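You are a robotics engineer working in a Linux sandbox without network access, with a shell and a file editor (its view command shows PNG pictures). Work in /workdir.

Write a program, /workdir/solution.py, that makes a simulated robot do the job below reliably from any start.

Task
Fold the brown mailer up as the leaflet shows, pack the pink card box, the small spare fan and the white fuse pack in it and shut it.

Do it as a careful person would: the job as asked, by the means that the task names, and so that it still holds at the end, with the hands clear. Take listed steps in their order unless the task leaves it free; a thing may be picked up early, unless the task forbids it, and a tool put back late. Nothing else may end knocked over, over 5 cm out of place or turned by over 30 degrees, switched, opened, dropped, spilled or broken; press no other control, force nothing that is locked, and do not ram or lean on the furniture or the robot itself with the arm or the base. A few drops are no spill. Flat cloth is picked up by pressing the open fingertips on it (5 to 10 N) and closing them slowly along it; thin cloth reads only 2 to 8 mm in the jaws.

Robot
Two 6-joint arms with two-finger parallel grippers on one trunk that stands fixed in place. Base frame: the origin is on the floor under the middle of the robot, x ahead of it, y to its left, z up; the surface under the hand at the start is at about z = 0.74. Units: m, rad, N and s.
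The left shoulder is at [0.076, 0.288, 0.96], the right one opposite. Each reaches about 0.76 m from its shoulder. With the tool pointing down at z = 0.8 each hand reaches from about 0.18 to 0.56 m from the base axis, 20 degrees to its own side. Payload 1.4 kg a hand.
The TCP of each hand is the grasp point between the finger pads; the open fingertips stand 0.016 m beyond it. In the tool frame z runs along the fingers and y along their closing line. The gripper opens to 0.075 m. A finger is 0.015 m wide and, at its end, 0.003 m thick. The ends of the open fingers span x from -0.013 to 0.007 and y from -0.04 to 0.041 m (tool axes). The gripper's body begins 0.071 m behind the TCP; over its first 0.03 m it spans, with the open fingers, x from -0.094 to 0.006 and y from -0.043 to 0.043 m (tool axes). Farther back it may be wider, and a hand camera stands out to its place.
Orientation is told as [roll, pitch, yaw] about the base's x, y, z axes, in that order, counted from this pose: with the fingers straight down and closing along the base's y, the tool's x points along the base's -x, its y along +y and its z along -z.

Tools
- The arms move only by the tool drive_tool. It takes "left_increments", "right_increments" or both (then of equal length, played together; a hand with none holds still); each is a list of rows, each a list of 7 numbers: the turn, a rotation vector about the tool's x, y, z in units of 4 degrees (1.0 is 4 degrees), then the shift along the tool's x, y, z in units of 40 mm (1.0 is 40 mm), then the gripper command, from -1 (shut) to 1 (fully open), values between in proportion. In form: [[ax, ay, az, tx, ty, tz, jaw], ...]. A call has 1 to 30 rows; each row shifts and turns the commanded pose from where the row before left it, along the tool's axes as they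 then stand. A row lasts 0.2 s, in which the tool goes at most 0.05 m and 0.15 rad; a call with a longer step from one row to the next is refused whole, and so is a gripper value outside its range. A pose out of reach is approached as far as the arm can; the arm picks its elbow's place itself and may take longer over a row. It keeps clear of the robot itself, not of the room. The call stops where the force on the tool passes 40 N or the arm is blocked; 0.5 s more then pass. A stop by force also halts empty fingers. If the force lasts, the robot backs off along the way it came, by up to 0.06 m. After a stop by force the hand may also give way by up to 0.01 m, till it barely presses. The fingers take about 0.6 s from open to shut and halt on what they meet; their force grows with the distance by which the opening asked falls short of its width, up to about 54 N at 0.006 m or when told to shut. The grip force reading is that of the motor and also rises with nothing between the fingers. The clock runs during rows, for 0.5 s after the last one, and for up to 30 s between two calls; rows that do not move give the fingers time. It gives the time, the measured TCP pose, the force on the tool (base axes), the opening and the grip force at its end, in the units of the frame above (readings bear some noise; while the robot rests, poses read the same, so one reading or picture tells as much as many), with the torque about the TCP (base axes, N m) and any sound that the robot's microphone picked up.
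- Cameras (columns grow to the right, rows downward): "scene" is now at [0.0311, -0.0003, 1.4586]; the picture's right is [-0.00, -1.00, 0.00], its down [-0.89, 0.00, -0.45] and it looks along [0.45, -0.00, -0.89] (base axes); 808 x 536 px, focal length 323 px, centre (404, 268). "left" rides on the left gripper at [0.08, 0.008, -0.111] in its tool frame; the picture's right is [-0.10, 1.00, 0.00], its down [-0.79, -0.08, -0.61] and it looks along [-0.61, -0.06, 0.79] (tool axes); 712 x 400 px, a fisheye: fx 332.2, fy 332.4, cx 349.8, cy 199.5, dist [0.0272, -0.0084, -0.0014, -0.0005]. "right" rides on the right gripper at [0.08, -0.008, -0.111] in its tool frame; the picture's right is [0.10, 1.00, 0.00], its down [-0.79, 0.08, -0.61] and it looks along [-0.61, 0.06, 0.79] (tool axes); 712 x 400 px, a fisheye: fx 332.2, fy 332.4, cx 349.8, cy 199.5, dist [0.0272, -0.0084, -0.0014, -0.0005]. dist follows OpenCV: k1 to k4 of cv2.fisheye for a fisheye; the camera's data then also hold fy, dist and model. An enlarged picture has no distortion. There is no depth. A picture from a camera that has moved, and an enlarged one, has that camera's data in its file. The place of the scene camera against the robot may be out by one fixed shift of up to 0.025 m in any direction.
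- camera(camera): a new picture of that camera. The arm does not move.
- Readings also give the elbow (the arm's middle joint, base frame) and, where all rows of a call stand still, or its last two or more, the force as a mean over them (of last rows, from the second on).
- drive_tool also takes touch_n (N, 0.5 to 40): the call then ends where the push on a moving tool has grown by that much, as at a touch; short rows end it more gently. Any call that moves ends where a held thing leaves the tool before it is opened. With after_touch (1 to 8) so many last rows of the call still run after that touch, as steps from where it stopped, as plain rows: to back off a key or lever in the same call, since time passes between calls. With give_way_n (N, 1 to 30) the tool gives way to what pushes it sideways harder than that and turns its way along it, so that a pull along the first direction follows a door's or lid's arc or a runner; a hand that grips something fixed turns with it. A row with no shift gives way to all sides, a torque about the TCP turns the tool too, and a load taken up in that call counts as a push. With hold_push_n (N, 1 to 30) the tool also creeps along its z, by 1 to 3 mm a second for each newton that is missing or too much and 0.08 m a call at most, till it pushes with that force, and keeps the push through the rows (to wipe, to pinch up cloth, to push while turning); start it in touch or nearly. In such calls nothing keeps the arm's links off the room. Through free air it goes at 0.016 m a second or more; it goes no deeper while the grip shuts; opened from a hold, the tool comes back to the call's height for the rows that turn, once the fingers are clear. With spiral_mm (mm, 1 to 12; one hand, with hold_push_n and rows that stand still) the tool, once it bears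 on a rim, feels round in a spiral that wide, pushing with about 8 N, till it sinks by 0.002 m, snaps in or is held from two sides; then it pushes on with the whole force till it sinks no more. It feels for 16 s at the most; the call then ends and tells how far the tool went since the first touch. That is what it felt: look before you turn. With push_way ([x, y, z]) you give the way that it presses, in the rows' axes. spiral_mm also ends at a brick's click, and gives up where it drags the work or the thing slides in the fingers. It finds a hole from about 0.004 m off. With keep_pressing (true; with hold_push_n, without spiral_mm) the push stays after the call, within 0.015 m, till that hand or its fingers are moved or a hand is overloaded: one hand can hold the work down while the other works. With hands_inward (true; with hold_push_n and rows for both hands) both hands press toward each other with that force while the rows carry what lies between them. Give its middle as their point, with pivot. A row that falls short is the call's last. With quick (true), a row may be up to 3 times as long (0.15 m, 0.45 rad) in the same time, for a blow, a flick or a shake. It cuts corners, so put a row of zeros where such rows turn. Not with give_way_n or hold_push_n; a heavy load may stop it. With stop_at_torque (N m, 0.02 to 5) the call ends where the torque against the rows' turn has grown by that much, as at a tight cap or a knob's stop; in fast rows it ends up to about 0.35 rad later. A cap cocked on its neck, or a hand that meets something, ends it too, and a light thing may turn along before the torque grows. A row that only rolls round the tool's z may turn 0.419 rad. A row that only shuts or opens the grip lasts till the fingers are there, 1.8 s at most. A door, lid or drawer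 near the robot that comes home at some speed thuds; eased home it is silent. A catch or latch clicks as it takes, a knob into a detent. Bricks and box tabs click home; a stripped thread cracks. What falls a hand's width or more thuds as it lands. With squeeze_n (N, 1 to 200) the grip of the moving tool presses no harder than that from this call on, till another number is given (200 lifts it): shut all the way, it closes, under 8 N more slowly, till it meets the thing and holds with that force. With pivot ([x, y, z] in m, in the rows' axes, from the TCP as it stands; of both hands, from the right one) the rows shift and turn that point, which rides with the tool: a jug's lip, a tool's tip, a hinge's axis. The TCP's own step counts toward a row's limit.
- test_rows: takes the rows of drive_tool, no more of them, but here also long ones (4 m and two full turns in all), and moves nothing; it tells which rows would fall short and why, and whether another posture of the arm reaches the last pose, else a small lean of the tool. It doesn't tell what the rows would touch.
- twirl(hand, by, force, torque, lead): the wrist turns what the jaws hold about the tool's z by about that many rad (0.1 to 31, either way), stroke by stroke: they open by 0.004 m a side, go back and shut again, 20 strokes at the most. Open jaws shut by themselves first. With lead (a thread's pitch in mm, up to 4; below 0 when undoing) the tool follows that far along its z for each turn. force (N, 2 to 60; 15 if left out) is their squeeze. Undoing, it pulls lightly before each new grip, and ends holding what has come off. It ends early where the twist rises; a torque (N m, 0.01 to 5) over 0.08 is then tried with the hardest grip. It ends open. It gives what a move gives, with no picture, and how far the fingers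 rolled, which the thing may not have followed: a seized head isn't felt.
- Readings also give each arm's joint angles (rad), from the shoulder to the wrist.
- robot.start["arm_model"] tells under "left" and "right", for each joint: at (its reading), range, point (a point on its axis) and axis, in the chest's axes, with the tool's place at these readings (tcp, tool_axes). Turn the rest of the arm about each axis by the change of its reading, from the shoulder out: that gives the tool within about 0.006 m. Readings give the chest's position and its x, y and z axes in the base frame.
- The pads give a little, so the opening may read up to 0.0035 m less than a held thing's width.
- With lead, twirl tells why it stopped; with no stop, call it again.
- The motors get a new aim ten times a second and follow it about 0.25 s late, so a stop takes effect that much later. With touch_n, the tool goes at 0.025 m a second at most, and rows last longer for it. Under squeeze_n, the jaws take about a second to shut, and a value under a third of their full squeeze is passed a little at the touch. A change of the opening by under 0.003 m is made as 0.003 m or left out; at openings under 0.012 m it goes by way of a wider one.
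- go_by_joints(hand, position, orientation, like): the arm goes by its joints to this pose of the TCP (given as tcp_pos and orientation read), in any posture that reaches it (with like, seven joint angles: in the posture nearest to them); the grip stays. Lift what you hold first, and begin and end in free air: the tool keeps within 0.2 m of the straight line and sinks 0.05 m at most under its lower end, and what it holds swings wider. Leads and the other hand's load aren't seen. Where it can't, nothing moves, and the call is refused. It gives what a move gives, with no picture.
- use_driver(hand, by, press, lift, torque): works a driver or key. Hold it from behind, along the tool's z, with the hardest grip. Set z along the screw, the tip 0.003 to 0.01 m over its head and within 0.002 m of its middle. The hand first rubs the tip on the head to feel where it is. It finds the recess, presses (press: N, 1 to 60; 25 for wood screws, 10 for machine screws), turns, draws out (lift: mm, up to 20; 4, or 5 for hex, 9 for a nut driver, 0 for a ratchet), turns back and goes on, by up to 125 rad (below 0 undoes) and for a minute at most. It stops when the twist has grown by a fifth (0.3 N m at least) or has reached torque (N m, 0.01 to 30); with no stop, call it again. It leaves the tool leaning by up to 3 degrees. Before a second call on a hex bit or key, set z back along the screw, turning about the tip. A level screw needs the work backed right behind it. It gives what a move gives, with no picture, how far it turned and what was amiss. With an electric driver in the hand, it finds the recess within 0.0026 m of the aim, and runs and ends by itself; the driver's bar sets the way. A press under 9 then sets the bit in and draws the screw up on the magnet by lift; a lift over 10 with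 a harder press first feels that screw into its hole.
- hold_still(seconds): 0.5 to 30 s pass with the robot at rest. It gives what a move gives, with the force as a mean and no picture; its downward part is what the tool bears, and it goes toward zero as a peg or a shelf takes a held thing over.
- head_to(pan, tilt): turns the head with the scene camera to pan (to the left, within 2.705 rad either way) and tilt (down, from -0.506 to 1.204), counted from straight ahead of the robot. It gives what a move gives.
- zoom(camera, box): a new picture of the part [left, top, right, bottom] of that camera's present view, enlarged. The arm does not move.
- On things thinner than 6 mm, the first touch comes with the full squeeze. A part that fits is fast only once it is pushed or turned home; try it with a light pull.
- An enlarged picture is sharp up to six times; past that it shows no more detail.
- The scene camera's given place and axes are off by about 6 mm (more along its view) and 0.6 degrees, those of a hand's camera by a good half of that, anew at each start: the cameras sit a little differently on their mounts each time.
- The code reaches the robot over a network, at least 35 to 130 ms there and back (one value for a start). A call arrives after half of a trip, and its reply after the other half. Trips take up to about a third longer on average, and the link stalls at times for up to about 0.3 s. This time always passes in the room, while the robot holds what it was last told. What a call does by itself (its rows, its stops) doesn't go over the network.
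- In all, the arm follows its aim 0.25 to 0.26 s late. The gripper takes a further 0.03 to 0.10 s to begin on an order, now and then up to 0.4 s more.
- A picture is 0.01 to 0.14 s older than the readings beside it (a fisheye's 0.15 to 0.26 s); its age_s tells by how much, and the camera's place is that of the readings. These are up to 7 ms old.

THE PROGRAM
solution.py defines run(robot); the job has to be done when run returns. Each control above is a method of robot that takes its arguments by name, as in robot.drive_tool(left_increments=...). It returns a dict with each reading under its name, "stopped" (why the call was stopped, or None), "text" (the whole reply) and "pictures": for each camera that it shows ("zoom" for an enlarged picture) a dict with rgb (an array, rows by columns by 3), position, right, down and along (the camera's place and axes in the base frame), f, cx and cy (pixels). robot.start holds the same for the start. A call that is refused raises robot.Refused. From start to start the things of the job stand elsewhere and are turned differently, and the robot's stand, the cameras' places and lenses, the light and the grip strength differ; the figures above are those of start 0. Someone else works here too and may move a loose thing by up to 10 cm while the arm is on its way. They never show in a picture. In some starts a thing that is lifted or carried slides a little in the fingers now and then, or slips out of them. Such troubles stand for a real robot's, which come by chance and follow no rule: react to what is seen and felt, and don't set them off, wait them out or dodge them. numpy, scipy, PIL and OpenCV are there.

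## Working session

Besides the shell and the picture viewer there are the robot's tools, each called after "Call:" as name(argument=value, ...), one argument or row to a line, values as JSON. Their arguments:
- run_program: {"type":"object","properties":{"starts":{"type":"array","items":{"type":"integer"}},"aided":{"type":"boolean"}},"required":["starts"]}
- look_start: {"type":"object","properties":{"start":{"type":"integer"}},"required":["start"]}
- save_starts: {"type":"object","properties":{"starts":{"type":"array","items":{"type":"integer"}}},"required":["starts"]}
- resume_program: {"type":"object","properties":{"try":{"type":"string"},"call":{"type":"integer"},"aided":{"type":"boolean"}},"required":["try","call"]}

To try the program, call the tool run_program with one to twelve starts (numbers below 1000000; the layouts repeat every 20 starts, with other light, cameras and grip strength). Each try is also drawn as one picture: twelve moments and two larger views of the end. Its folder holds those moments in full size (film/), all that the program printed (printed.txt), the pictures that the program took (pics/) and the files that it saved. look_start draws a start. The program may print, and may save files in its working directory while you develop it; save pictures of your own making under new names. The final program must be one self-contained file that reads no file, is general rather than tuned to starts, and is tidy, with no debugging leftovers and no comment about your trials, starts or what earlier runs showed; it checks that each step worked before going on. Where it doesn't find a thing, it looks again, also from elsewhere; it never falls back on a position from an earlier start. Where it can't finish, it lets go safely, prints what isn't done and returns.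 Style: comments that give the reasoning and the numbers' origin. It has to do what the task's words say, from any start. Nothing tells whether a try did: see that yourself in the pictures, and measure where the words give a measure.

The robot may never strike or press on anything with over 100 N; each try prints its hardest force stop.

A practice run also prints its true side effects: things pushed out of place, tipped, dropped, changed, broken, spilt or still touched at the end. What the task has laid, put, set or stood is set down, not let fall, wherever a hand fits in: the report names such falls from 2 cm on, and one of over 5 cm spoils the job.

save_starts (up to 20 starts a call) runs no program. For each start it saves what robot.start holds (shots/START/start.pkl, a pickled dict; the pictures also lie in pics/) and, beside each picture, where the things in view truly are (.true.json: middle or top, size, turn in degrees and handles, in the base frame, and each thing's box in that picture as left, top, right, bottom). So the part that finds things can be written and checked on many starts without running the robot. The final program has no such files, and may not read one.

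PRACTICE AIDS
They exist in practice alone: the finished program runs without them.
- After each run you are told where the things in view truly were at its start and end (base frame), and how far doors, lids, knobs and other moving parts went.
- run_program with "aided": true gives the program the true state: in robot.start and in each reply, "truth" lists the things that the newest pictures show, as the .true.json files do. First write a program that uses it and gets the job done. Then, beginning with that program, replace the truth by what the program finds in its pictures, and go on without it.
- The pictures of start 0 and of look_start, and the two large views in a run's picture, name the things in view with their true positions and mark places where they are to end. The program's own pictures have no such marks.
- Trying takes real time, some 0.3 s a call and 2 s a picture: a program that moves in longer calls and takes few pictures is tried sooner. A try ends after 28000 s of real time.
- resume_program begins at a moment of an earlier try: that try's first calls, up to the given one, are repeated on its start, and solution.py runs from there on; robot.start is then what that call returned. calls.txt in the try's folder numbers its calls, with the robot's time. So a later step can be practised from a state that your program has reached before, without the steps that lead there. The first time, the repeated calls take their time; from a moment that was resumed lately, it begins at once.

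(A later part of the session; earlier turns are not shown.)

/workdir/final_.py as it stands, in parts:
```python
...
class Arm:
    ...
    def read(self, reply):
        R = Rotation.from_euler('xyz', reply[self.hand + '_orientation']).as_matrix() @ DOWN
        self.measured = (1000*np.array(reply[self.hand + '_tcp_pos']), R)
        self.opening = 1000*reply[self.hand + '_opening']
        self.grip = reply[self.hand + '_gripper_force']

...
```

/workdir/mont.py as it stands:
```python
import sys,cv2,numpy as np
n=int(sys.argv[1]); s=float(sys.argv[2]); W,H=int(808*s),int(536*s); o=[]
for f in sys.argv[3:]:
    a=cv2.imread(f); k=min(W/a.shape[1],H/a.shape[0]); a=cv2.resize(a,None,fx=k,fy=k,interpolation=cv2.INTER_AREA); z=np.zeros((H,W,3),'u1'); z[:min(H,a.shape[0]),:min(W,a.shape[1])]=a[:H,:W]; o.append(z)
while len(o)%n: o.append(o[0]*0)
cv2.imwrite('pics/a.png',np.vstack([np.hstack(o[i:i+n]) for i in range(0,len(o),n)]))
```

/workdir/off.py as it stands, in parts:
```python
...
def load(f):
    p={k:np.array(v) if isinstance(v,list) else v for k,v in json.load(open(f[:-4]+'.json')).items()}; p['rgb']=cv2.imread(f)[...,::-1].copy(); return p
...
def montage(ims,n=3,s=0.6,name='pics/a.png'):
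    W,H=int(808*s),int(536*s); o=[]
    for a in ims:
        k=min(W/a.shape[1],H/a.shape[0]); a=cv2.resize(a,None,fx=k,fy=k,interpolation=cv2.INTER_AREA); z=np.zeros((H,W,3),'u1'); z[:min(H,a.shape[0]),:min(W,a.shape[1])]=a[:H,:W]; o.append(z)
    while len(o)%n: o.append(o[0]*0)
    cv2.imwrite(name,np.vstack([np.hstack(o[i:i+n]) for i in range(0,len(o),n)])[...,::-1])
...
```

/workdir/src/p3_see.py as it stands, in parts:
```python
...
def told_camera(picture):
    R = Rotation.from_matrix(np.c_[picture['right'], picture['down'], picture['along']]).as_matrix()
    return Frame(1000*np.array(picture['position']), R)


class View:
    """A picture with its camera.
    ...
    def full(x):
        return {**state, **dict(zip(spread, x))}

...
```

Call:
save_starts(
  starts=[240,241,242,243,244,245,246,247,248,249,250,251,252,253,254,255,256,257,258,259],
)

```text
shots/240: start.pkl, pics/000_scene.true.json, pics/000_right.true.json, pics/000_left.true.json
shots/241: start.pkl, pics/000_scene.true.json, pics/000_right.true.json, pics/000_left.true.json
shots/242: start.pkl, pics/000_scene.true.json, pics/000_right.true.json, pics/000_left.true.json
shots/243: start.pkl, pics/000_scene.true.json, pics/000_right.true.json, pics/000_left.true.json
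shots/244: start.pkl, pics/000_scene.true.json, pics/000_right.true.json, pics/000_left.true.json
shots/245: start.pkl, pics/000_scene.true.json, pics/000_right.true.json, pics/000_left.true.json
shots/246: start.pkl, pics/000_scene.true.json, pics/000_right.true.json, pics/000_left.true.json
shots/247: start.pkl, pics/000_scene.true.json, pics/000_right.true.json, pics/000_left.true.json
shots/248: start.pkl, pics/000_scene.true.json, pics/000_right.true.json, pics/000_left.true.json
shots/249: start.pkl, pics/000_scene.true.json, pics/000_right.true.json, pics/000_left.true.json
shots/250: start.pkl, pics/000_scene.true.json, pics/000_right.true.json, pics/000_left.true.json
shots/251: start.pkl, pics/000_scene.true.json, pics/000_right.true.json, pics/000_left.true.json
shots/252: start.pkl, pics/000_scene.true.json, pics/000_right.true.json, pics/000_left.true.json
shots/253: start.pkl, pics/000_scene.true.json, pics/000_right.true.json, pics/000_left.true.json
shots/254: start.pkl, pics/000_scene.true.json, pics/000_right.true.json, pics/000_left.true.json
shots/255: start.pkl, pics/000_scene.true.json, pics/000_right.true.json, pics/000_left.true.json
shots/256: start.pkl, pics/000_scene.true.json, pics/000_right.true.json, pics/000_left.true.json
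shots/257: start.pkl, pics/000_scene.true.json, pics/000_right.true.json, pics/000_left.true.json
shots/258: start.pkl, pics/000_scene.true.json, pics/000_right.true.json, pics/000_left.true.json
shots/259: start.pkl, pics/000_scene.true.json, pics/000_right.true.json, pics/000_left.true.json
```

Call:
save_starts(
  starts=[260,261,262,263,264,265,266,267,268,269,270,271,272,273,274,275,276,277,278,279],
)

```text
shots/260: start.pkl, pics/000_scene.true.json, pics/000_right.true.json, pics/000_left.true.json
shots/261: start.pkl, pics/000_scene.true.json, pics/000_right.true.json, pics/000_left.true.json
shots/262: start.pkl, pics/000_scene.true.json, pics/000_right.true.json, pics/000_left.true.json
shots/263: start.pkl, pics/000_scene.true.json, pics/000_right.true.json, pics/000_left.true.json
shots/264: start.pkl, pics/000_scene.true.json, pics/000_right.true.json, pics/000_left.true.json
shots/265: start.pkl, pics/000_scene.true.json, pics/000_right.true.json, pics/000_left.true.json
shots/266: start.pkl, pics/000_scene.true.json, pics/000_right.true.json, pics/000_left.true.json
shots/267: start.pkl, pics/000_scene.true.json, pics/000_right.true.json, pics/000_left.true.json
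shots/268: start.pkl, pics/000_scene.true.json, pics/000_right.true.json, pics/000_left.true.json
shots/269: start.pkl, pics/000_scene.true.json, pics/000_right.true.json, pics/000_left.true.json
shots/270: start.pkl, pics/000_scene.true.json, pics/000_right.true.json, pics/000_left.true.json
shots/271: start.pkl, pics/000_scene.true.json, pics/000_right.true.json, pics/000_left.true.json
shots/272: start.pkl, pics/000_scene.true.json, pics/000_right.true.json, pics/000_left.true.json
shots/273: start.pkl, pics/000_scene.true.json, pics/000_right.true.json, pics/000_left.true.json
shots/274: start.pkl, pics/000_scene.true.json, pics/000_right.true.json, pics/000_left.true.json
shots/275: start.pkl, pics/000_scene.true.json, pics/000_right.true.json, pics/000_left.true.json
shots/276: start.pkl, pics/000_scene.true.json, pics/000_right.true.json, pics/000_left.true.json
shots/277: start.pkl, pics/000_scene.true.json, pics/000_right.true.json, pics/000_left.true.json
shots/278: start.pkl, pics/000_scene.true.json, pics/000_right.true.json, pics/000_left.true.json
shots/279: start.pkl, pics/000_scene.true.json, pics/000_right.true.json, pics/000_left.true.json
```

Call:
save_starts(
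  starts=[280,281,282,283,284,285,286,287,288,289,290,291,292,293,294,295,296,297,298,299],
)

```text
shots/280: start.pkl, pics/000_scene.true.json, pics/000_right.true.json, pics/000_left.true.json
shots/281: start.pkl, pics/000_scene.true.json, pics/000_right.true.json, pics/000_left.true.json
shots/282: start.pkl, pics/000_scene.true.json, pics/000_right.true.json, pics/000_left.true.json
shots/283: start.pkl, pics/000_scene.true.json, pics/000_right.true.json, pics/000_left.true.json
shots/284: start.pkl, pics/000_scene.true.json, pics/000_right.true.json, pics/000_left.true.json
shots/285: start.pkl, pics/000_scene.true.json, pics/000_right.true.json, pics/000_left.true.json
shots/286: start.pkl, pics/000_scene.true.json, pics/000_right.true.json, pics/000_left.true.json
shots/287: start.pkl, pics/000_scene.true.json, pics/000_right.true.json, pics/000_left.true.json
shots/288: start.pkl, pics/000_scene.true.json, pics/000_right.true.json, pics/000_left.true.json
shots/289: start.pkl, pics/000_scene.true.json, pics/000_right.true.json, pics/000_left.true.json
shots/290: start.pkl, pics/000_scene.true.json, pics/000_right.true.json, pics/000_left.true.json
shots/291: start.pkl, pics/000_scene.true.json, pics/000_right.true.json, pics/000_left.true.json
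shots/292: start.pkl, pics/000_scene.true.json, pics/000_right.true.json, pics/000_left.true.json
shots/293: start.pkl, pics/000_scene.true.json, pics/000_right.true.json, pics/000_left.true.json
shots/294: start.pkl, pics/000_scene.true.json, pics/000_right.true.json, pics/000_left.true.json
shots/295: start.pkl, pics/000_scene.true.json, pics/000_right.true.json, pics/000_left.true.json
shots/296: start.pkl, pics/000_scene.true.json, pics/000_right.true.json, pics/000_left.true.json
shots/297: start.pkl, pics/000_scene.true.json, pics/000_right.true.json, pics/000_left.true.json
shots/298: start.pkl, pics/000_scene.true.json, pics/000_right.true.json, pics/000_left.true.json
shots/299: start.pkl, pics/000_scene.true.json, pics/000_right.true.json, pics/000_left.true.json
```

```bash
cd /workdir; cat > t_.py <<'E'
exec(open('off.py').read())
ims=[]
for f in ('279_zoom','321_zoom','322_scene'):
    p=load(f'runs/086_start55/pics/{f}.png'); v=View(p,told_camera(p)); im=v.rgb.copy(); ims.append(im.copy())
    im[v.card]=(255,0,0); im[v.blue]=(0,0,255); ims.append(im)
montage(ims[::2]+ims[1::2],3,0.6)
E
python3 t_.py
```

```text
(no output)
```

View /workdir/pics/a.png

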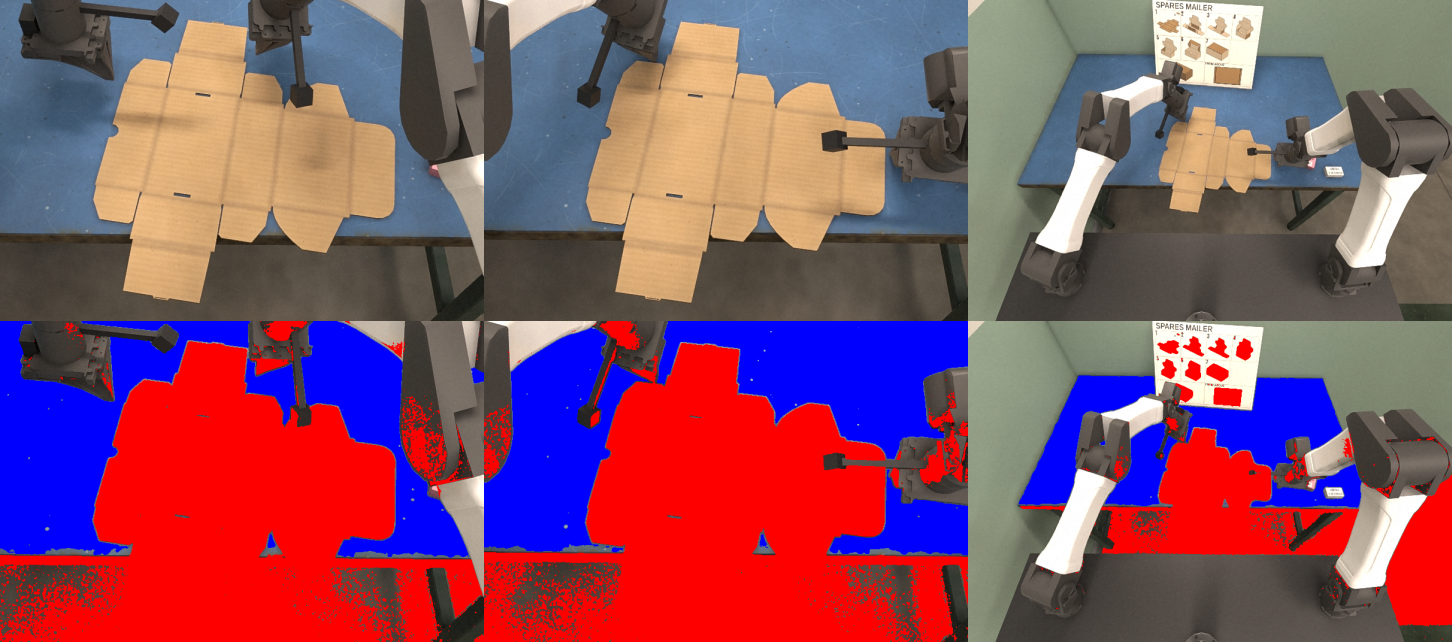

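```bash
cd /workdir; cat > t13.py <<'E'
exec(open('off.py').read())
dirs=sorted(glob.glob('shots/*'),key=lambda d:int(d.split('/')[1]))
seen={int(d.split('/')[1]):d for d in dirs}
for d in sorted(glob.glob('runs/*')):
    n=int(d.split('start')[1])
    if n not in seen and glob.glob(d+'/pics/000_left.png'): seen[n]=d
np.set_printoptions(precision=2)
R={}
for n,d in sorted(seen.items()):
    for c in ('scene','left','right'):
        raw=cv2.imread(f'{d}/pics/000_{c}.png')[...,::-1].astype('f4')
        im=cv2.GaussianBlur(raw,(0,0),1.5)
        sl=np.s_[420:470,330:480] if c=='scene' else np.s_[335:395,250:460]
        m=np.median(im[sl].reshape(-1,3),0)
        f=lambda m:[m.mean(),np.log(m[0]/m[2]),np.log(m[1]**2/m[0]/m[2])/2]
        b=im/m*m.mean(); w=(b[...,0]-b[...,2])/(b[...,0]+b[...,2]+10)
        blue=np.median(b[w<-0.2],0) if (w<-0.2).sum()>500 else np.full(3,np.nan)
        card=np.median(b[w>0.15],0) if (w>0.15).sum()>500 else np.full(3,np.nan)
        noise=np.std((raw-im)[sl][...,1]) if c=='scene' else 1.48*np.median(abs(raw-im)[sl][...,1])
        g=raw.mean(2); e=np.hypot(*np.gradient(cv2.GaussianBlur(g,(0,0),0.7))); e2=np.hypot(*np.gradient(cv2.GaussianBlur(g,(0,0),3)))
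        R[n,c]=f(m)+f(blue)+f(card)+[noise,np.percentile(e,99.5)/np.percentile(e2,99.5),(raw>=254).any(2).mean()]
pickle.dump((seen,R),open('cams.pkl','wb'))
names='grey_l grey_rb grey_g blue_l blue_rb blue_g card_l card_rb card_g noise sharp clip'.split()
for cs in (('scene',),('left','right')):
    K=[k for k in R if k[1] in cs]; A=np.array([R[k] for k in K]); print(cs,len(K))
    for j,nm in enumerate(names):
        ok=~np.isnan(A[:,j]); o=[i for i in np.argsort(A[:,j]) if ok[i]]
        print(f'  {nm:8s}',np.nanpercentile(A[:,j],[5,50,95]),'lo',*[f'{K[i][0]}{K[i][1][0]}:{A[i,j]:.2f}' for i in o[:3]],'hi',*[f'{K[i][0]}{K[i][1][0]}:{A[i,j]:.2f}' for i in o[-4:]])
E
python3 t13.py
```

```text
('scene',) 136
  grey_l   [47.75 58.86 72.12] lo 232s:41.22 6s:43.62 18s:44.12 hi 234s:77.55 207s:79.29 238s:80.07 55s:80.25
  grey_rb  [-0.12 -0.02  0.11] lo 246s:-0.19 205s:-0.15 223s:-0.15 hi 264s:0.13 248s:0.15 277s:0.15 55s:0.16
  grey_g   [-0.02  0.    0.03] lo 285s:-0.04 237s:-0.03 293s:-0.03 hi 227s:0.04 283s:0.04 249s:0.04 54s:0.06
  blue_l   [ 75.24  88.95 112.94] lo 232s:67.26 26s:70.79 221s:72.30 hi 55s:120.49 233s:124.41 238s:126.59 207s:133.80
  blue_rb  [-0.72 -0.69 -0.66] lo 202s:-0.80 54s:-0.76 286s:-0.76 hi 291s:-0.65 3s:-0.65 213s:-0.65 281s:-0.65
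  blue_g   [0.02 0.03 0.04] lo 207s:0.00 54s:0.00 286s:0.01 hi 26s:0.04 6s:0.04 276s:0.04 45s:0.04
  card_l   [112.78 134.78 167.1 ] lo 232s:101.17 40s:101.42 235s:106.56 hi 55s:171.42 222s:182.56 238s:185.33 207s:196.48
  card_rb  [0.42 0.46 0.48] lo 207s:0.34 202s:0.35 54s:0.39 hi 26s:0.49 6s:0.49 45s:0.49 40s:0.49
  card_g   [0.05 0.06 0.07] lo 54s:0.03 207s:0.04 206s:0.04 hi 19s:0.07 204s:0.07 55s:0.07 234s:0.07
  noise    [0.65 1.35 4.52] lo 294s:0.59 284s:0.60 228s:0.63 hi 0s:5.45 8s:5.90 252s:6.89 234s:9.54
  sharp    [2.76 3.1  3.56] lo 235s:2.63 248s:2.67 227s:2.71 hi 26s:3.61 250s:3.61 214s:3.62 224s:3.64
  clip     [0.   0.   0.06] lo 1s:0.00 6s:0.00 9s:0.00 hi 238s:0.07 293s:0.07 55s:0.07 207s:0.08
('left', 'right') 272
  grey_l   [33.88 43.17 56.57] lo 56l:24.24 256l:27.25 272l:30.20 hi 234r:62.45 255l:63.02 201r:64.76 270l:73.86
  grey_rb  [-0.11  0.02  0.14] lo 293r:-0.22 215r:-0.19 202r:-0.16 hi 204l:0.21 271l:0.22 55r:0.23 54r:0.69
  grey_g   [-0.01  0.02  0.04] lo 45r:-0.02 286l:-0.01 236l:-0.01 hi 250l:0.05 244r:0.05 246r:0.05 50r:0.06
  blue_l   [ 78.3   96.49 123.67] lo 279l:67.08 239l:73.17 26r:73.57 hi 270l:140.56 15r:145.95 201r:146.01 213l:150.10
  blue_rb  [-0.75 -0.71 -0.66] lo 54r:-0.87 279l:-0.78 221r:-0.78 hi 213r:-0.62 273r:-0.62 222r:-0.62 229r:-0.60
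  blue_g   [0.01 0.02 0.03] lo 56l:-0.02 256l:-0.01 16l:-0.01 hi 213r:0.03 29l:0.03 281l:0.03 213l:0.04
  card_l   [116.78 141.81 182.34] lo 279l:102.43 40l:102.68 280r:106.54 hi 270l:207.47 15r:209.30 201r:210.57 213l:216.05
  card_rb  [0.39 0.43 0.46] lo 206l:0.36 210l:0.37 15r:0.37 hi 265l:0.47 0l:0.47 215r:0.47 202r:0.48
  card_g   [0.03 0.05 0.06] lo 211l:0.03 206l:0.03 56l:0.03 hi 55r:0.06 230r:0.06 19l:0.06 230l:0.07
  noise    [1.41 2.12 3.16] lo 221l:1.04 236r:1.22 291r:1.23 hi 22r:3.32 274l:3.33 290l:3.37 29r:3.41
  sharp    [2.1  2.41 2.7 ] lo 252l:2.01 224r:2.04 268l:2.04 hi 11r:2.81 271r:2.95 256l:2.96 279r:2.98
  clip     [0.   0.   0.01] lo 0l:0.00 1r:0.00 2r:0.00 hi 270l:0.02 201r:0.05 15r:0.07 213l:0.12
```

```bash
cd /workdir; cat > t_.py <<'E'
exec(open('off.py').read())
np.set_printoptions(precision=2)
for d in sorted(glob.glob('runs/086*')):
    o=d[9:]
    for c in ('scene','zoom','left','right'):
        A=[]
        for f in sorted(glob.glob(f'{d}/pics/*_{c}.png'))[:60]:
            im=cv2.GaussianBlur(cv2.imread(f)[...,::-1].astype('f4'),(0,0),1.5)[::4,::4].reshape(-1,3); im=im[im.sum(1)>90]
            L=np.log(im+1); cool=L[:,0]-L[:,2]; t=cool<np.percentile(cool,3)+0.15
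            m=np.median(im[t],0); A.append((m.mean(),np.log(m[0]/m[2])))
        A=np.array(A); o+=f' | {c[0]} {np.percentile(A[:,0],[0,50,100]).round().astype(int)} {np.percentile(A[:,1],[0,50,100])}'
    print(o)
E
python3 t_.py; s=shots; python3 mont.py 3 0.6 $s/207/pics/000_scene.png $s/238/pics/000_scene.png $s/202/pics/000_scene.png $s/234/pics/000_scene.png $s/213/pics/000_left.png $s/256/pics/000_left.png
```

```text
start1 | s [76 77 77] [-0.86 -0.86 -0.83] | z [72 80 83] [-0.87 -0.84 -0.8 ] | l [ 93 101 111] [-0.87 -0.83 -0.77] | r [ 39  92 103] [-1.15 -0.82 -0.77]
start29 | s [95 95 96] [-0.67 -0.67 -0.65] | z [80 90 94] [-0.66 -0.63 -0.56] | l [ 94 105 122] [-0.77 -0.73 -0.68] | r [102 116 130] [-0.69 -0.65 -0.59]
start40 | s [75 77 77] [-0.73 -0.73 -0.71] | z [70 78 82] [-0.74 -0.7  -0.64] | l [61 82 92] [-0.76 -0.71 -0.62] | r [ 86  95 108] [-0.65 -0.62 -0.57]
start43 | s [ 97  99 101] [-0.67 -0.67 -0.67] | z [ 94 104 108] [-0.67 -0.64 -0.58] | l [101 112 131] [-0.71 -0.68 -0.61] | r [100 113 127] [-0.71 -0.68 -0.62]
start45 | s [76 76 77] [-0.83 -0.83 -0.82] | z [72 79 86] [-0.82 -0.79 -0.77] | l [ 84  96 111] [-0.72 -0.68 -0.65] | r [73 82 90] [-0.75 -0.72 -0.69]
start47 | s [106 106 107] [-0.64 -0.64 -0.63] | z [ 89  99 103] [-0.63 -0.61 -0.54] | l [ 85  90 101] [-0.7  -0.67 -0.62] | r [101 114 130] [-0.64 -0.61 -0.56]
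start48 | s [94 98 99] [-0.66 -0.66 -0.64] | z [ 84  95 104] [-0.67 -0.63 -0.57] | l [ 94 108 125] [-0.67 -0.62 -0.55] | r [ 34  90 101] [-0.94 -0.6  -0.55]
start50 | s [82 82 83] [-0.69 -0.69 -0.68] | z [73 81 86] [-0.69 -0.66 -0.62] | l [77 82 89] [-0.73 -0.71 -0.67] | r [73 77 90] [-0.75 -0.72 -0.68]
start53 | s [107 108 108] [-0.71 -0.71 -0.69] | z [ 95 111 117] [-0.72 -0.68 -0.61] | l [116 128 144] [-0.75 -0.71 -0.68] | r [ 91 122 136] [-0.74 -0.71 -0.66]
start54 | s [86 86 87] [-0.7  -0.7  -0.68] | z [85 86 86] [-0.67 -0.67 -0.67] | l [75 84 98] [-0.73 -0.69 -0.65] | r [70 80 95] [-0.2  -0.17 -0.14]
start55 | s [108 113 119] [-0.53 -0.51 -0.49] | z [106 123 129] [-0.51 -0.49 -0.47] | l [ 92  98 121] [-0.61 -0.58 -0.56] | r [82 89 96] [-0.55 -0.53 -0.49]
start56 | s [87 87 88] [-0.72 -0.72 -0.71] | z [72 81 88] [-0.72 -0.68 -0.61] | l [ 80  91 103] [-0.78 -0.74 -0.69] | r [ 80  91 101] [-0.7  -0.65 -0.62]
```

View /workdir/pics/a.png

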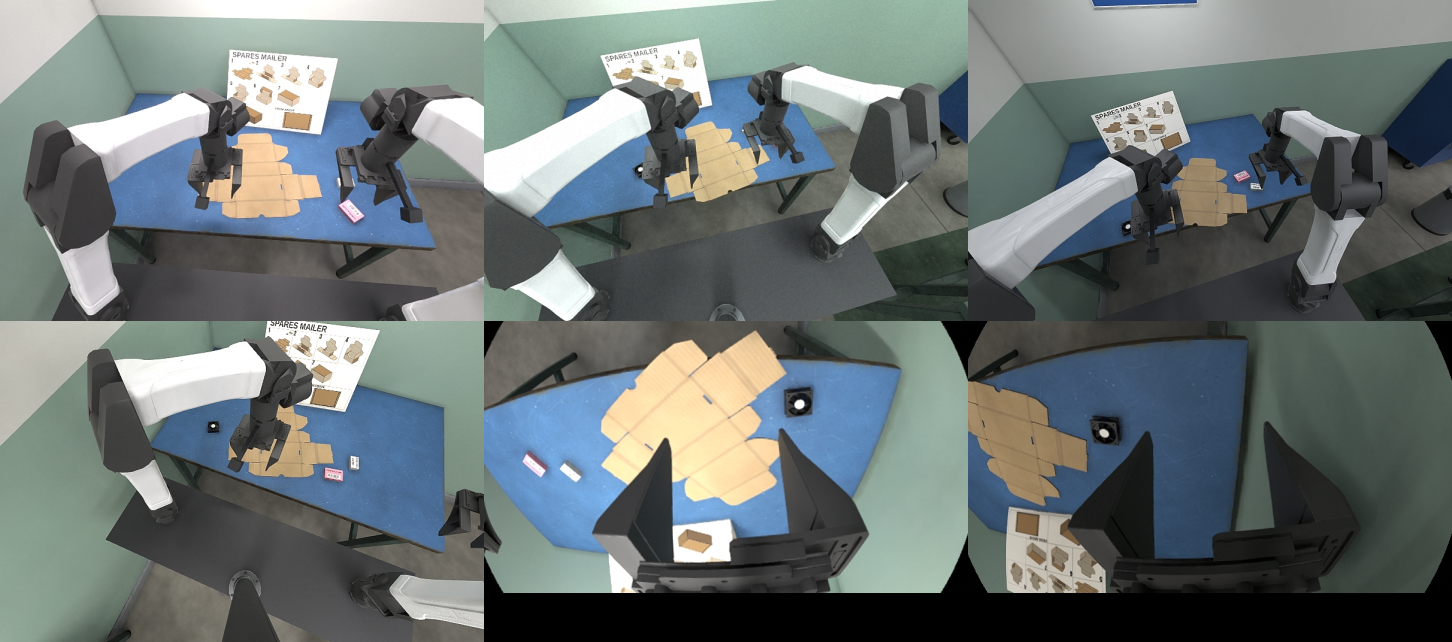

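```bash
cd /workdir; grep -n -A14 '665 slid' runs/086_start55/log.txt | cut -c1-200; echo; grep -B14 -A26 '40 N' runs/086_start56/log.txt | grep -v -e '   search' -e '   fit' | cut -c1-200; for d in runs/086*; do echo $d $(grep -c TROUBLE $d/log.txt) $(grep pressed $d/log.txt | tail -1 | cut -c1-80); done; grep -h TROUBLE runs/086_start{1,29,40,43,45,47,48,50,53}/log.txt | cut -c1-160
```

```text
143:665 slid 
144-   stroke [473.9  31.2 171.6] -> [485.7  89.9 171.6] [-133.2  -53.3] [-35.  270.5] [False, False]
145-   seen #107 wrong967 n246 x=474(-3.1) y=31(-2.7) yaw=172(-0.4)
146-      l lag [ 4.4 -3.5  4.1] along -1.3 off [0. 0. 0.]
147-      r lag [ 7.7 -0.3  2.4] along 0.7 off [0. 0. 0.]
148-      l lag [-3.7 -6.6  3.6] along 6.3 off [ 3.1 -2.4  0. ]
149-      r lag [8.2 6.5 2.9] along 6.8 off [ 5.4 -0.2  0. ]
150-   seen #108 wrong3086 n251 x=474(-3.2) y=31(-2.7) yaw=172(-0.4)
151-   seen #110 wrong3127 n252 x=474(-3.0) y=31(-2.8) yaw=172(-0.4)
152-      l lag [0.  7.7 3.8] along 7.2 off [ 0.5 -7.1  0. ]
153-      r lag [11.9 23.8  2.8] along 24.5 off [11.1  4.4  0. ]
154-   NOTE stopped in row 6 (right hand): the force on the tool passed its limit at 40 N (the readings are from after the stop); the commanded pose is now the measured one
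155-707 TROUBLE stopped in row 6 (right hand): the force on the tool passed its limit at 40 N (the readings are from after the stop) l[-142,-79,1] g0.0 F[2,-1,1] r[-27,285,1] g0.0 F[2,2,0] 
156-['attempt:2072', 'fold_front:1493', 'slide_blank:1301', 'stroke:1274', 'move:840']
157-   window 299.5 339.5

      l lag [-1.6 -2.1  2.8] along 2.0 off [ 3.1 -6.6  0. ]
      r lag [-3.4 -0.7  4.5] along -0.9 off [3.8 5.7 0. ]
   seen #68 wrong436 n233 x=430(-7.8) y=4(-2.4) yaw=-95(+0.4)
      l lag [-1.2  0.1  2.4] along 1.1 off [ 1.9 -8.1  0. ]
      r lag [-2.   0.5  4.7] along 0.6 off [1.4 5.2 0. ]
   seen #69 wrong350 n225 x=415(-7.9) y=-1(-2.2) yaw=-87(-0.4)
      l lag [6.4 0.7 2.6] along -6.2 off [ 1.1 -8.   0. ]
      r lag [8.  2.8 4.4] along 2.4 off [0.1 5.5 0. ]
   seen #70 wrong415 n217 x=415(-7.5) y=-1(-3.0) yaw=-87(-0.2)
      l lag [7.4 0.8 2.9] along -7.1 off [ 5.6 -7.6  0. ]
      r lag [8.2 1.9 4.6] along 1.6 off [5.6 7.5 0. ]
   seen #71 wrong387 n208 x=414(-7.7) y=-1(-3.0) yaw=-87(-0.2)
      l lag [7.7 0.8 3.2] along -7.3 off [10.8 -7.   0. ]
      r lag [8.4 1.7 4.9] along 1.4 off [11.4  8.8  0. ]
   NOTE stopped in row 8 (right hand): the force on the tool passed its limit at 40 N (the readings are from after the stop); the commanded pose is now the measured one
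419 TROUBLE stopped in row 8 (right hand): the force on the tool passed its limit at 40 N (the readings are from after the stop) l[-139,-59,-2] g0.0 F[0,0,0] r[70,244,7] g0.0 F[2,-4,1] x=422 y=3 yaw=-
['attempt:2072', 'fold_front:1493', 'slide_blank:1301', 'stroke:1274', 'move:840']
   window 290.5 330.5
   seen #72 wrong38 n297 x=414(-8.2) y=0(-2.6) yaw=-86(-0.6)
444 slid 
   seen #73 wrong10 n162 x=414(-8.0) y=0(-2.7) yaw=-86(-0.6)
476 front 75 r[54,-72,52] g75.0 F[-1,6,1] front=70
477 sweep 85 f3.5 r[54,-60,54] g75.0 F[-2,6,-1] front=82
478 sweep 96 f3.8 r[53,-46,54] g75.0 F[-3,6,-1] front=97
479 sweep 108 f3.9 r[53,-35,52] g75.0 F[-2,5,-1] front=110
480 sweep 120 f4.0 r[53,-27,48] g75.0 F[-2,7,-2] front=120
481 sweep 132 f4.5 r[53,-18,41] g75.0 F[-1,4,-3] front=132
482 sweep 143 f5.5 r[52,-15,37] g75.0 F[-1,6,-5] feR=-4 front=137 feL=-4
482 front top r[52,-15,37] g75.0 F[-1,6,-5] 
   seen #74 wrong19 n349 x=414(-8.0) y=0(-2.6) yaw=-86(+0.4) front=75(-6.2)
518 front feR=-1 front=82 feL=-1
MARK s3 520.2
== 3 crease the back wall
   seen #75 wrong46 n346 x=414(-8.0) y=0(-2.6) yaw=-86(+0.4)
   seen #76 wrong18 n257 x=414(-8.0) y=0(-2.7) yaw=-86(+0.4)
532 pinched wall l[-57,-53,26] g2.1 F[-1,0,-1] x=420 front=90
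535 carried l[-55,-52,29] g2.1 F[1,5,-1] x=394 y=-16 z=3 yaw=-106 tilt=2 front=88
   held [ 388.2  -16.  -106.1]
   seen #77 wrong0 n235 x=387(-6.9) y=-19(-3.0) yaw=-106(+0.3) back=-1(-2.5) lid=2(+2.1)
554 base up l[-60,5,115] g2.1 F[1,11,3] x=419 y=-22 z=46 tilt=58 front=42 back=57
   seen #78 wrong0 n241 x=387(-6.5) y=-18(-3.0) yaw=-106(+0.3) back=18(-8.7) lid=11(+10.4)
MARK s4 578.5
runs/086_start1 1 1547 pressed r[16,4,64] g58.2 F[-2,-1,-12] tuck=88 lid=92 front=89
runs/086_start29 1 1480 pressed r[18,-15,62] g57.7 F[3,0,-7] lid=92 tuck=88
runs/086_start40 1 1387 pressed r[19,-11,64] g58.0 F[0,0,-10] lid=92 tuck=88
runs/086_start43 2 1428 pressed r[19,-11,64] g58.7 F[2,-2,-7] lid=91 tuck=88
runs/086_start45 0 1515 pressed r[16,-14,63] g58.7 F[-1,-1,-7] lid=92 tuck=88 front=89
runs/086_start47 0 1365 pressed r[17,-9,64] g57.3 F[2,-1,-8] lid=91 tuck=88
runs/086_start48 0 1358 pressed r[17,-12,62] g58.0 F[0,-1,-6] lid=91 tuck=88
runs/086_start50 0 1349 pressed r[18,-10,62] g58.4 F[1,0,-9] lid=91 tuck=88
runs/086_start53 0 1380 pressed r[18,-8,63] g58.4 F[1,-1,-10] lid=92 tuck=88
runs/086_start54 7
runs/086_start55 7
runs/086_start56 4 1511 pressed r[17,-17,61] g57.8 F[-2,-1,-8] lid=92 tuck=88
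1256 TROUBLE the white fuse pack has slid in the jaws l[-485,-262,207] g55.7 F[1,0,1] r[168,-27,28] g54.3 F[-1,1,0] 
1180 TROUBLE the white fuse pack is no longer where it was l[-489,-248,212] g55.5 F[1,-1,0] r[342,-106,56] g75.1 F[-1,0,-2] 
258 TROUBLE the small spare fan is not in the jaws l[-330,81,29] g0.0 F[0,-2,2] r[468,-78,212] g75.0 F[-1,-1,0] 
268 TROUBLE the white fuse pack is no longer where it was l[-110,-435,209] g73.6 F[2,0,0] r[184,264,56] g75.0 F[0,-1,-1] 
1038 TROUBLE the pink card box has slid in the jaws l[-491,-246,211] g26.2 F[0,-2,0] r[167,-32,37] g43.8 F[1,-3,2] 
```

```bash
cd /workdir; cat runs/086_start56/printed.txt | head; sed -n 150,156p runs/086_start56/calls.txt | cut -c1-200; grep -h TROUBLE runs/086_start56/log.txt | cut -c1-180; cat > t_.py <<'E'
import glob,re,numpy as np
rows=[]
for d in sorted(glob.glob('runs/0[78]*')):
    try: L=open(d+'/log.txt').read().split('\n')
    except: continue
    cur=None
    for l in L:
        if l.startswith('   stroke'): cur=dict(d=d,lags={'l':[],'r':[]},seen=[],head=l)
        elif cur and (m:=re.match(r'\s+([lr]) lag \[(.*?)\] along (\S+) off \[(.*?)\]',l)): cur['lags'][m[1]].append(np.r_[np.array(m[2].split(),float),float(m[3]),np.array(m[4].split(),float)])
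        elif cur and 'end lags' in l: cur['end']=[int(x) for x in l.split('off by')[1].split()]; rows.append(cur); cur=None
        elif cur and 'TROUBLE' in l: cur['end']=None; cur['why']=l[:90]; rows.append(cur); cur=None
print(len(rows))
for r in rows:
    if not r['lags']['l']: continue
    n=r['end'][2] if r['end'] else 99
    mx=[max(np.hypot(*a[:2]) for a in r['lags'][h][:n]) for h in 'lr']
    if max(mx)>16 or not r['end']: print(r['d'][5:],np.round(mx),r['end'] or r['why'])
from collections import Counter
print(Counter((r['end'][1]-r['end'][2]) for r in rows if r['end']))
for k in (0,1,2,3): print(k,[r['end'][0] for r in rows if r['end'] and r['end'][1]-r['end'][2]==k])
E
python3 t_.py
```

```text
150 309.6 s drive_tool
151 310.7 s hold_still
152 310.8 s camera
153 317.6 s drive_tool
154 319.2 s drive_tool
155 319.3 s zoom
156 335.3 s zoom
114 TROUBLE stopped in row 17 (left hand): the arm was blocked l[-324,-403,210] g75.0 F[0,-1,0] r[555,-89,211] g75.0 F[-1,1,1] x=477 y=15 yaw=-111
419 TROUBLE stopped in row 8 (right hand): the force on the tool passed its limit at 40 N (the readings are from after the stop) l[-139,-59,-2] g0.0 F[0,0,0] r[70,244,7] g0.0 F[2,-
1131 TROUBLE the small spare fan is no longer where it was l[-380,-51,57] g75.0 F[1,2,-2] r[443,-249,208] g51.2 F[-1,-2,0] 
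1213 TROUBLE the white fuse pack has slid in the jaws l[-471,-245,209] g55.6 F[1,-1,0] r[163,-33,28] g54.5 F[0,2,-1] 
140
078_start1 [ 7. 17.] [6, 3, 3]
078_start4 [ 7. 18.] [6, 8, 8]
084_start1 [16.  7.] [3, 3, 3]
084_start1 [ 8. 18.] 1039 TROUBLE stopped in row 6 (right hand): the force on the tool passed its limit at 40 N
084_start11 [ 7. 18.] [3, 7, 4]
084_start14 [16.  4.] [9, 8, 5]
084_start15 [ 7. 17.] [25, 3, 5]
085_start17 [9. 9.] 366 TROUBLE an arm came too near the robot itself l[-5,-124,-2] g0.0 F[2,-2,0] r[-134,32,3
085_start18 [10. 28.] [44, 3, 5]
086_start48 [17. 12.] [4, 6, 4]
086_start55 [10.  3.] 358 TROUBLE the mailer does not look as it should l[142,-57,-3] g0.0 F[2,4,-2] r[-108,124,
086_start55 [2. 5.] 635 TROUBLE the mailer does not look as it should l[140,56,-8] g0.0 F[3,-2,2] r[-79,203,0]
086_start55 [ 8. 27.] 707 TROUBLE stopped in row 6 (right hand): the force on the tool passed its limit at 40 N 
086_start55 [3. 9.] 769 TROUBLE the mailer does not look as it should l[195,53,-8] g0.0 F[3,-2,1] r[-114,122,0
086_start55 [9. 5.] 853 TROUBLE the mailer does not look as it should l[-137,-66,-1] g0.0 F[-9,1,-3] r[140,58,
086_start56 [8. 9.] 419 TROUBLE stopped in row 8 (right hand): the force on the tool passed its limit at 40 N 
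Counter({3: 50, 0: 43, -1: 8, -2: 7, 1: 6, -4: 5, -3: 5, 2: 5})
0 [14, 7, 11, 10, 20, 16, 21, 6, 3, 10, 8, 6, 16, 3, 10, 4, 13, 12, 3, 11, 8, 6, 6, 6, 6, 6, 11, 8, 11, 24, 26, 10, 14, 14, 16, 30, 31, 3, 3, 30, 2, 34, 25]
1 [4, 2, 2, 2, 1, 4]
2 [2, 3, 2, 2, 4]
3 [11, 7, 6, 6, 4, 3, 7, 6, 8, 6, 5, 4, 9, 14, 4, 6, 5, 8, 6, 6, 7, 5, 5, 6, 5, 5, 18, 5, 10, 21, 7, 5, 11, 8, 5, 6, 7, 7, 7, 5, 6, 7, 10, 9, 9, 10, 10, 8, 7, 10]
```

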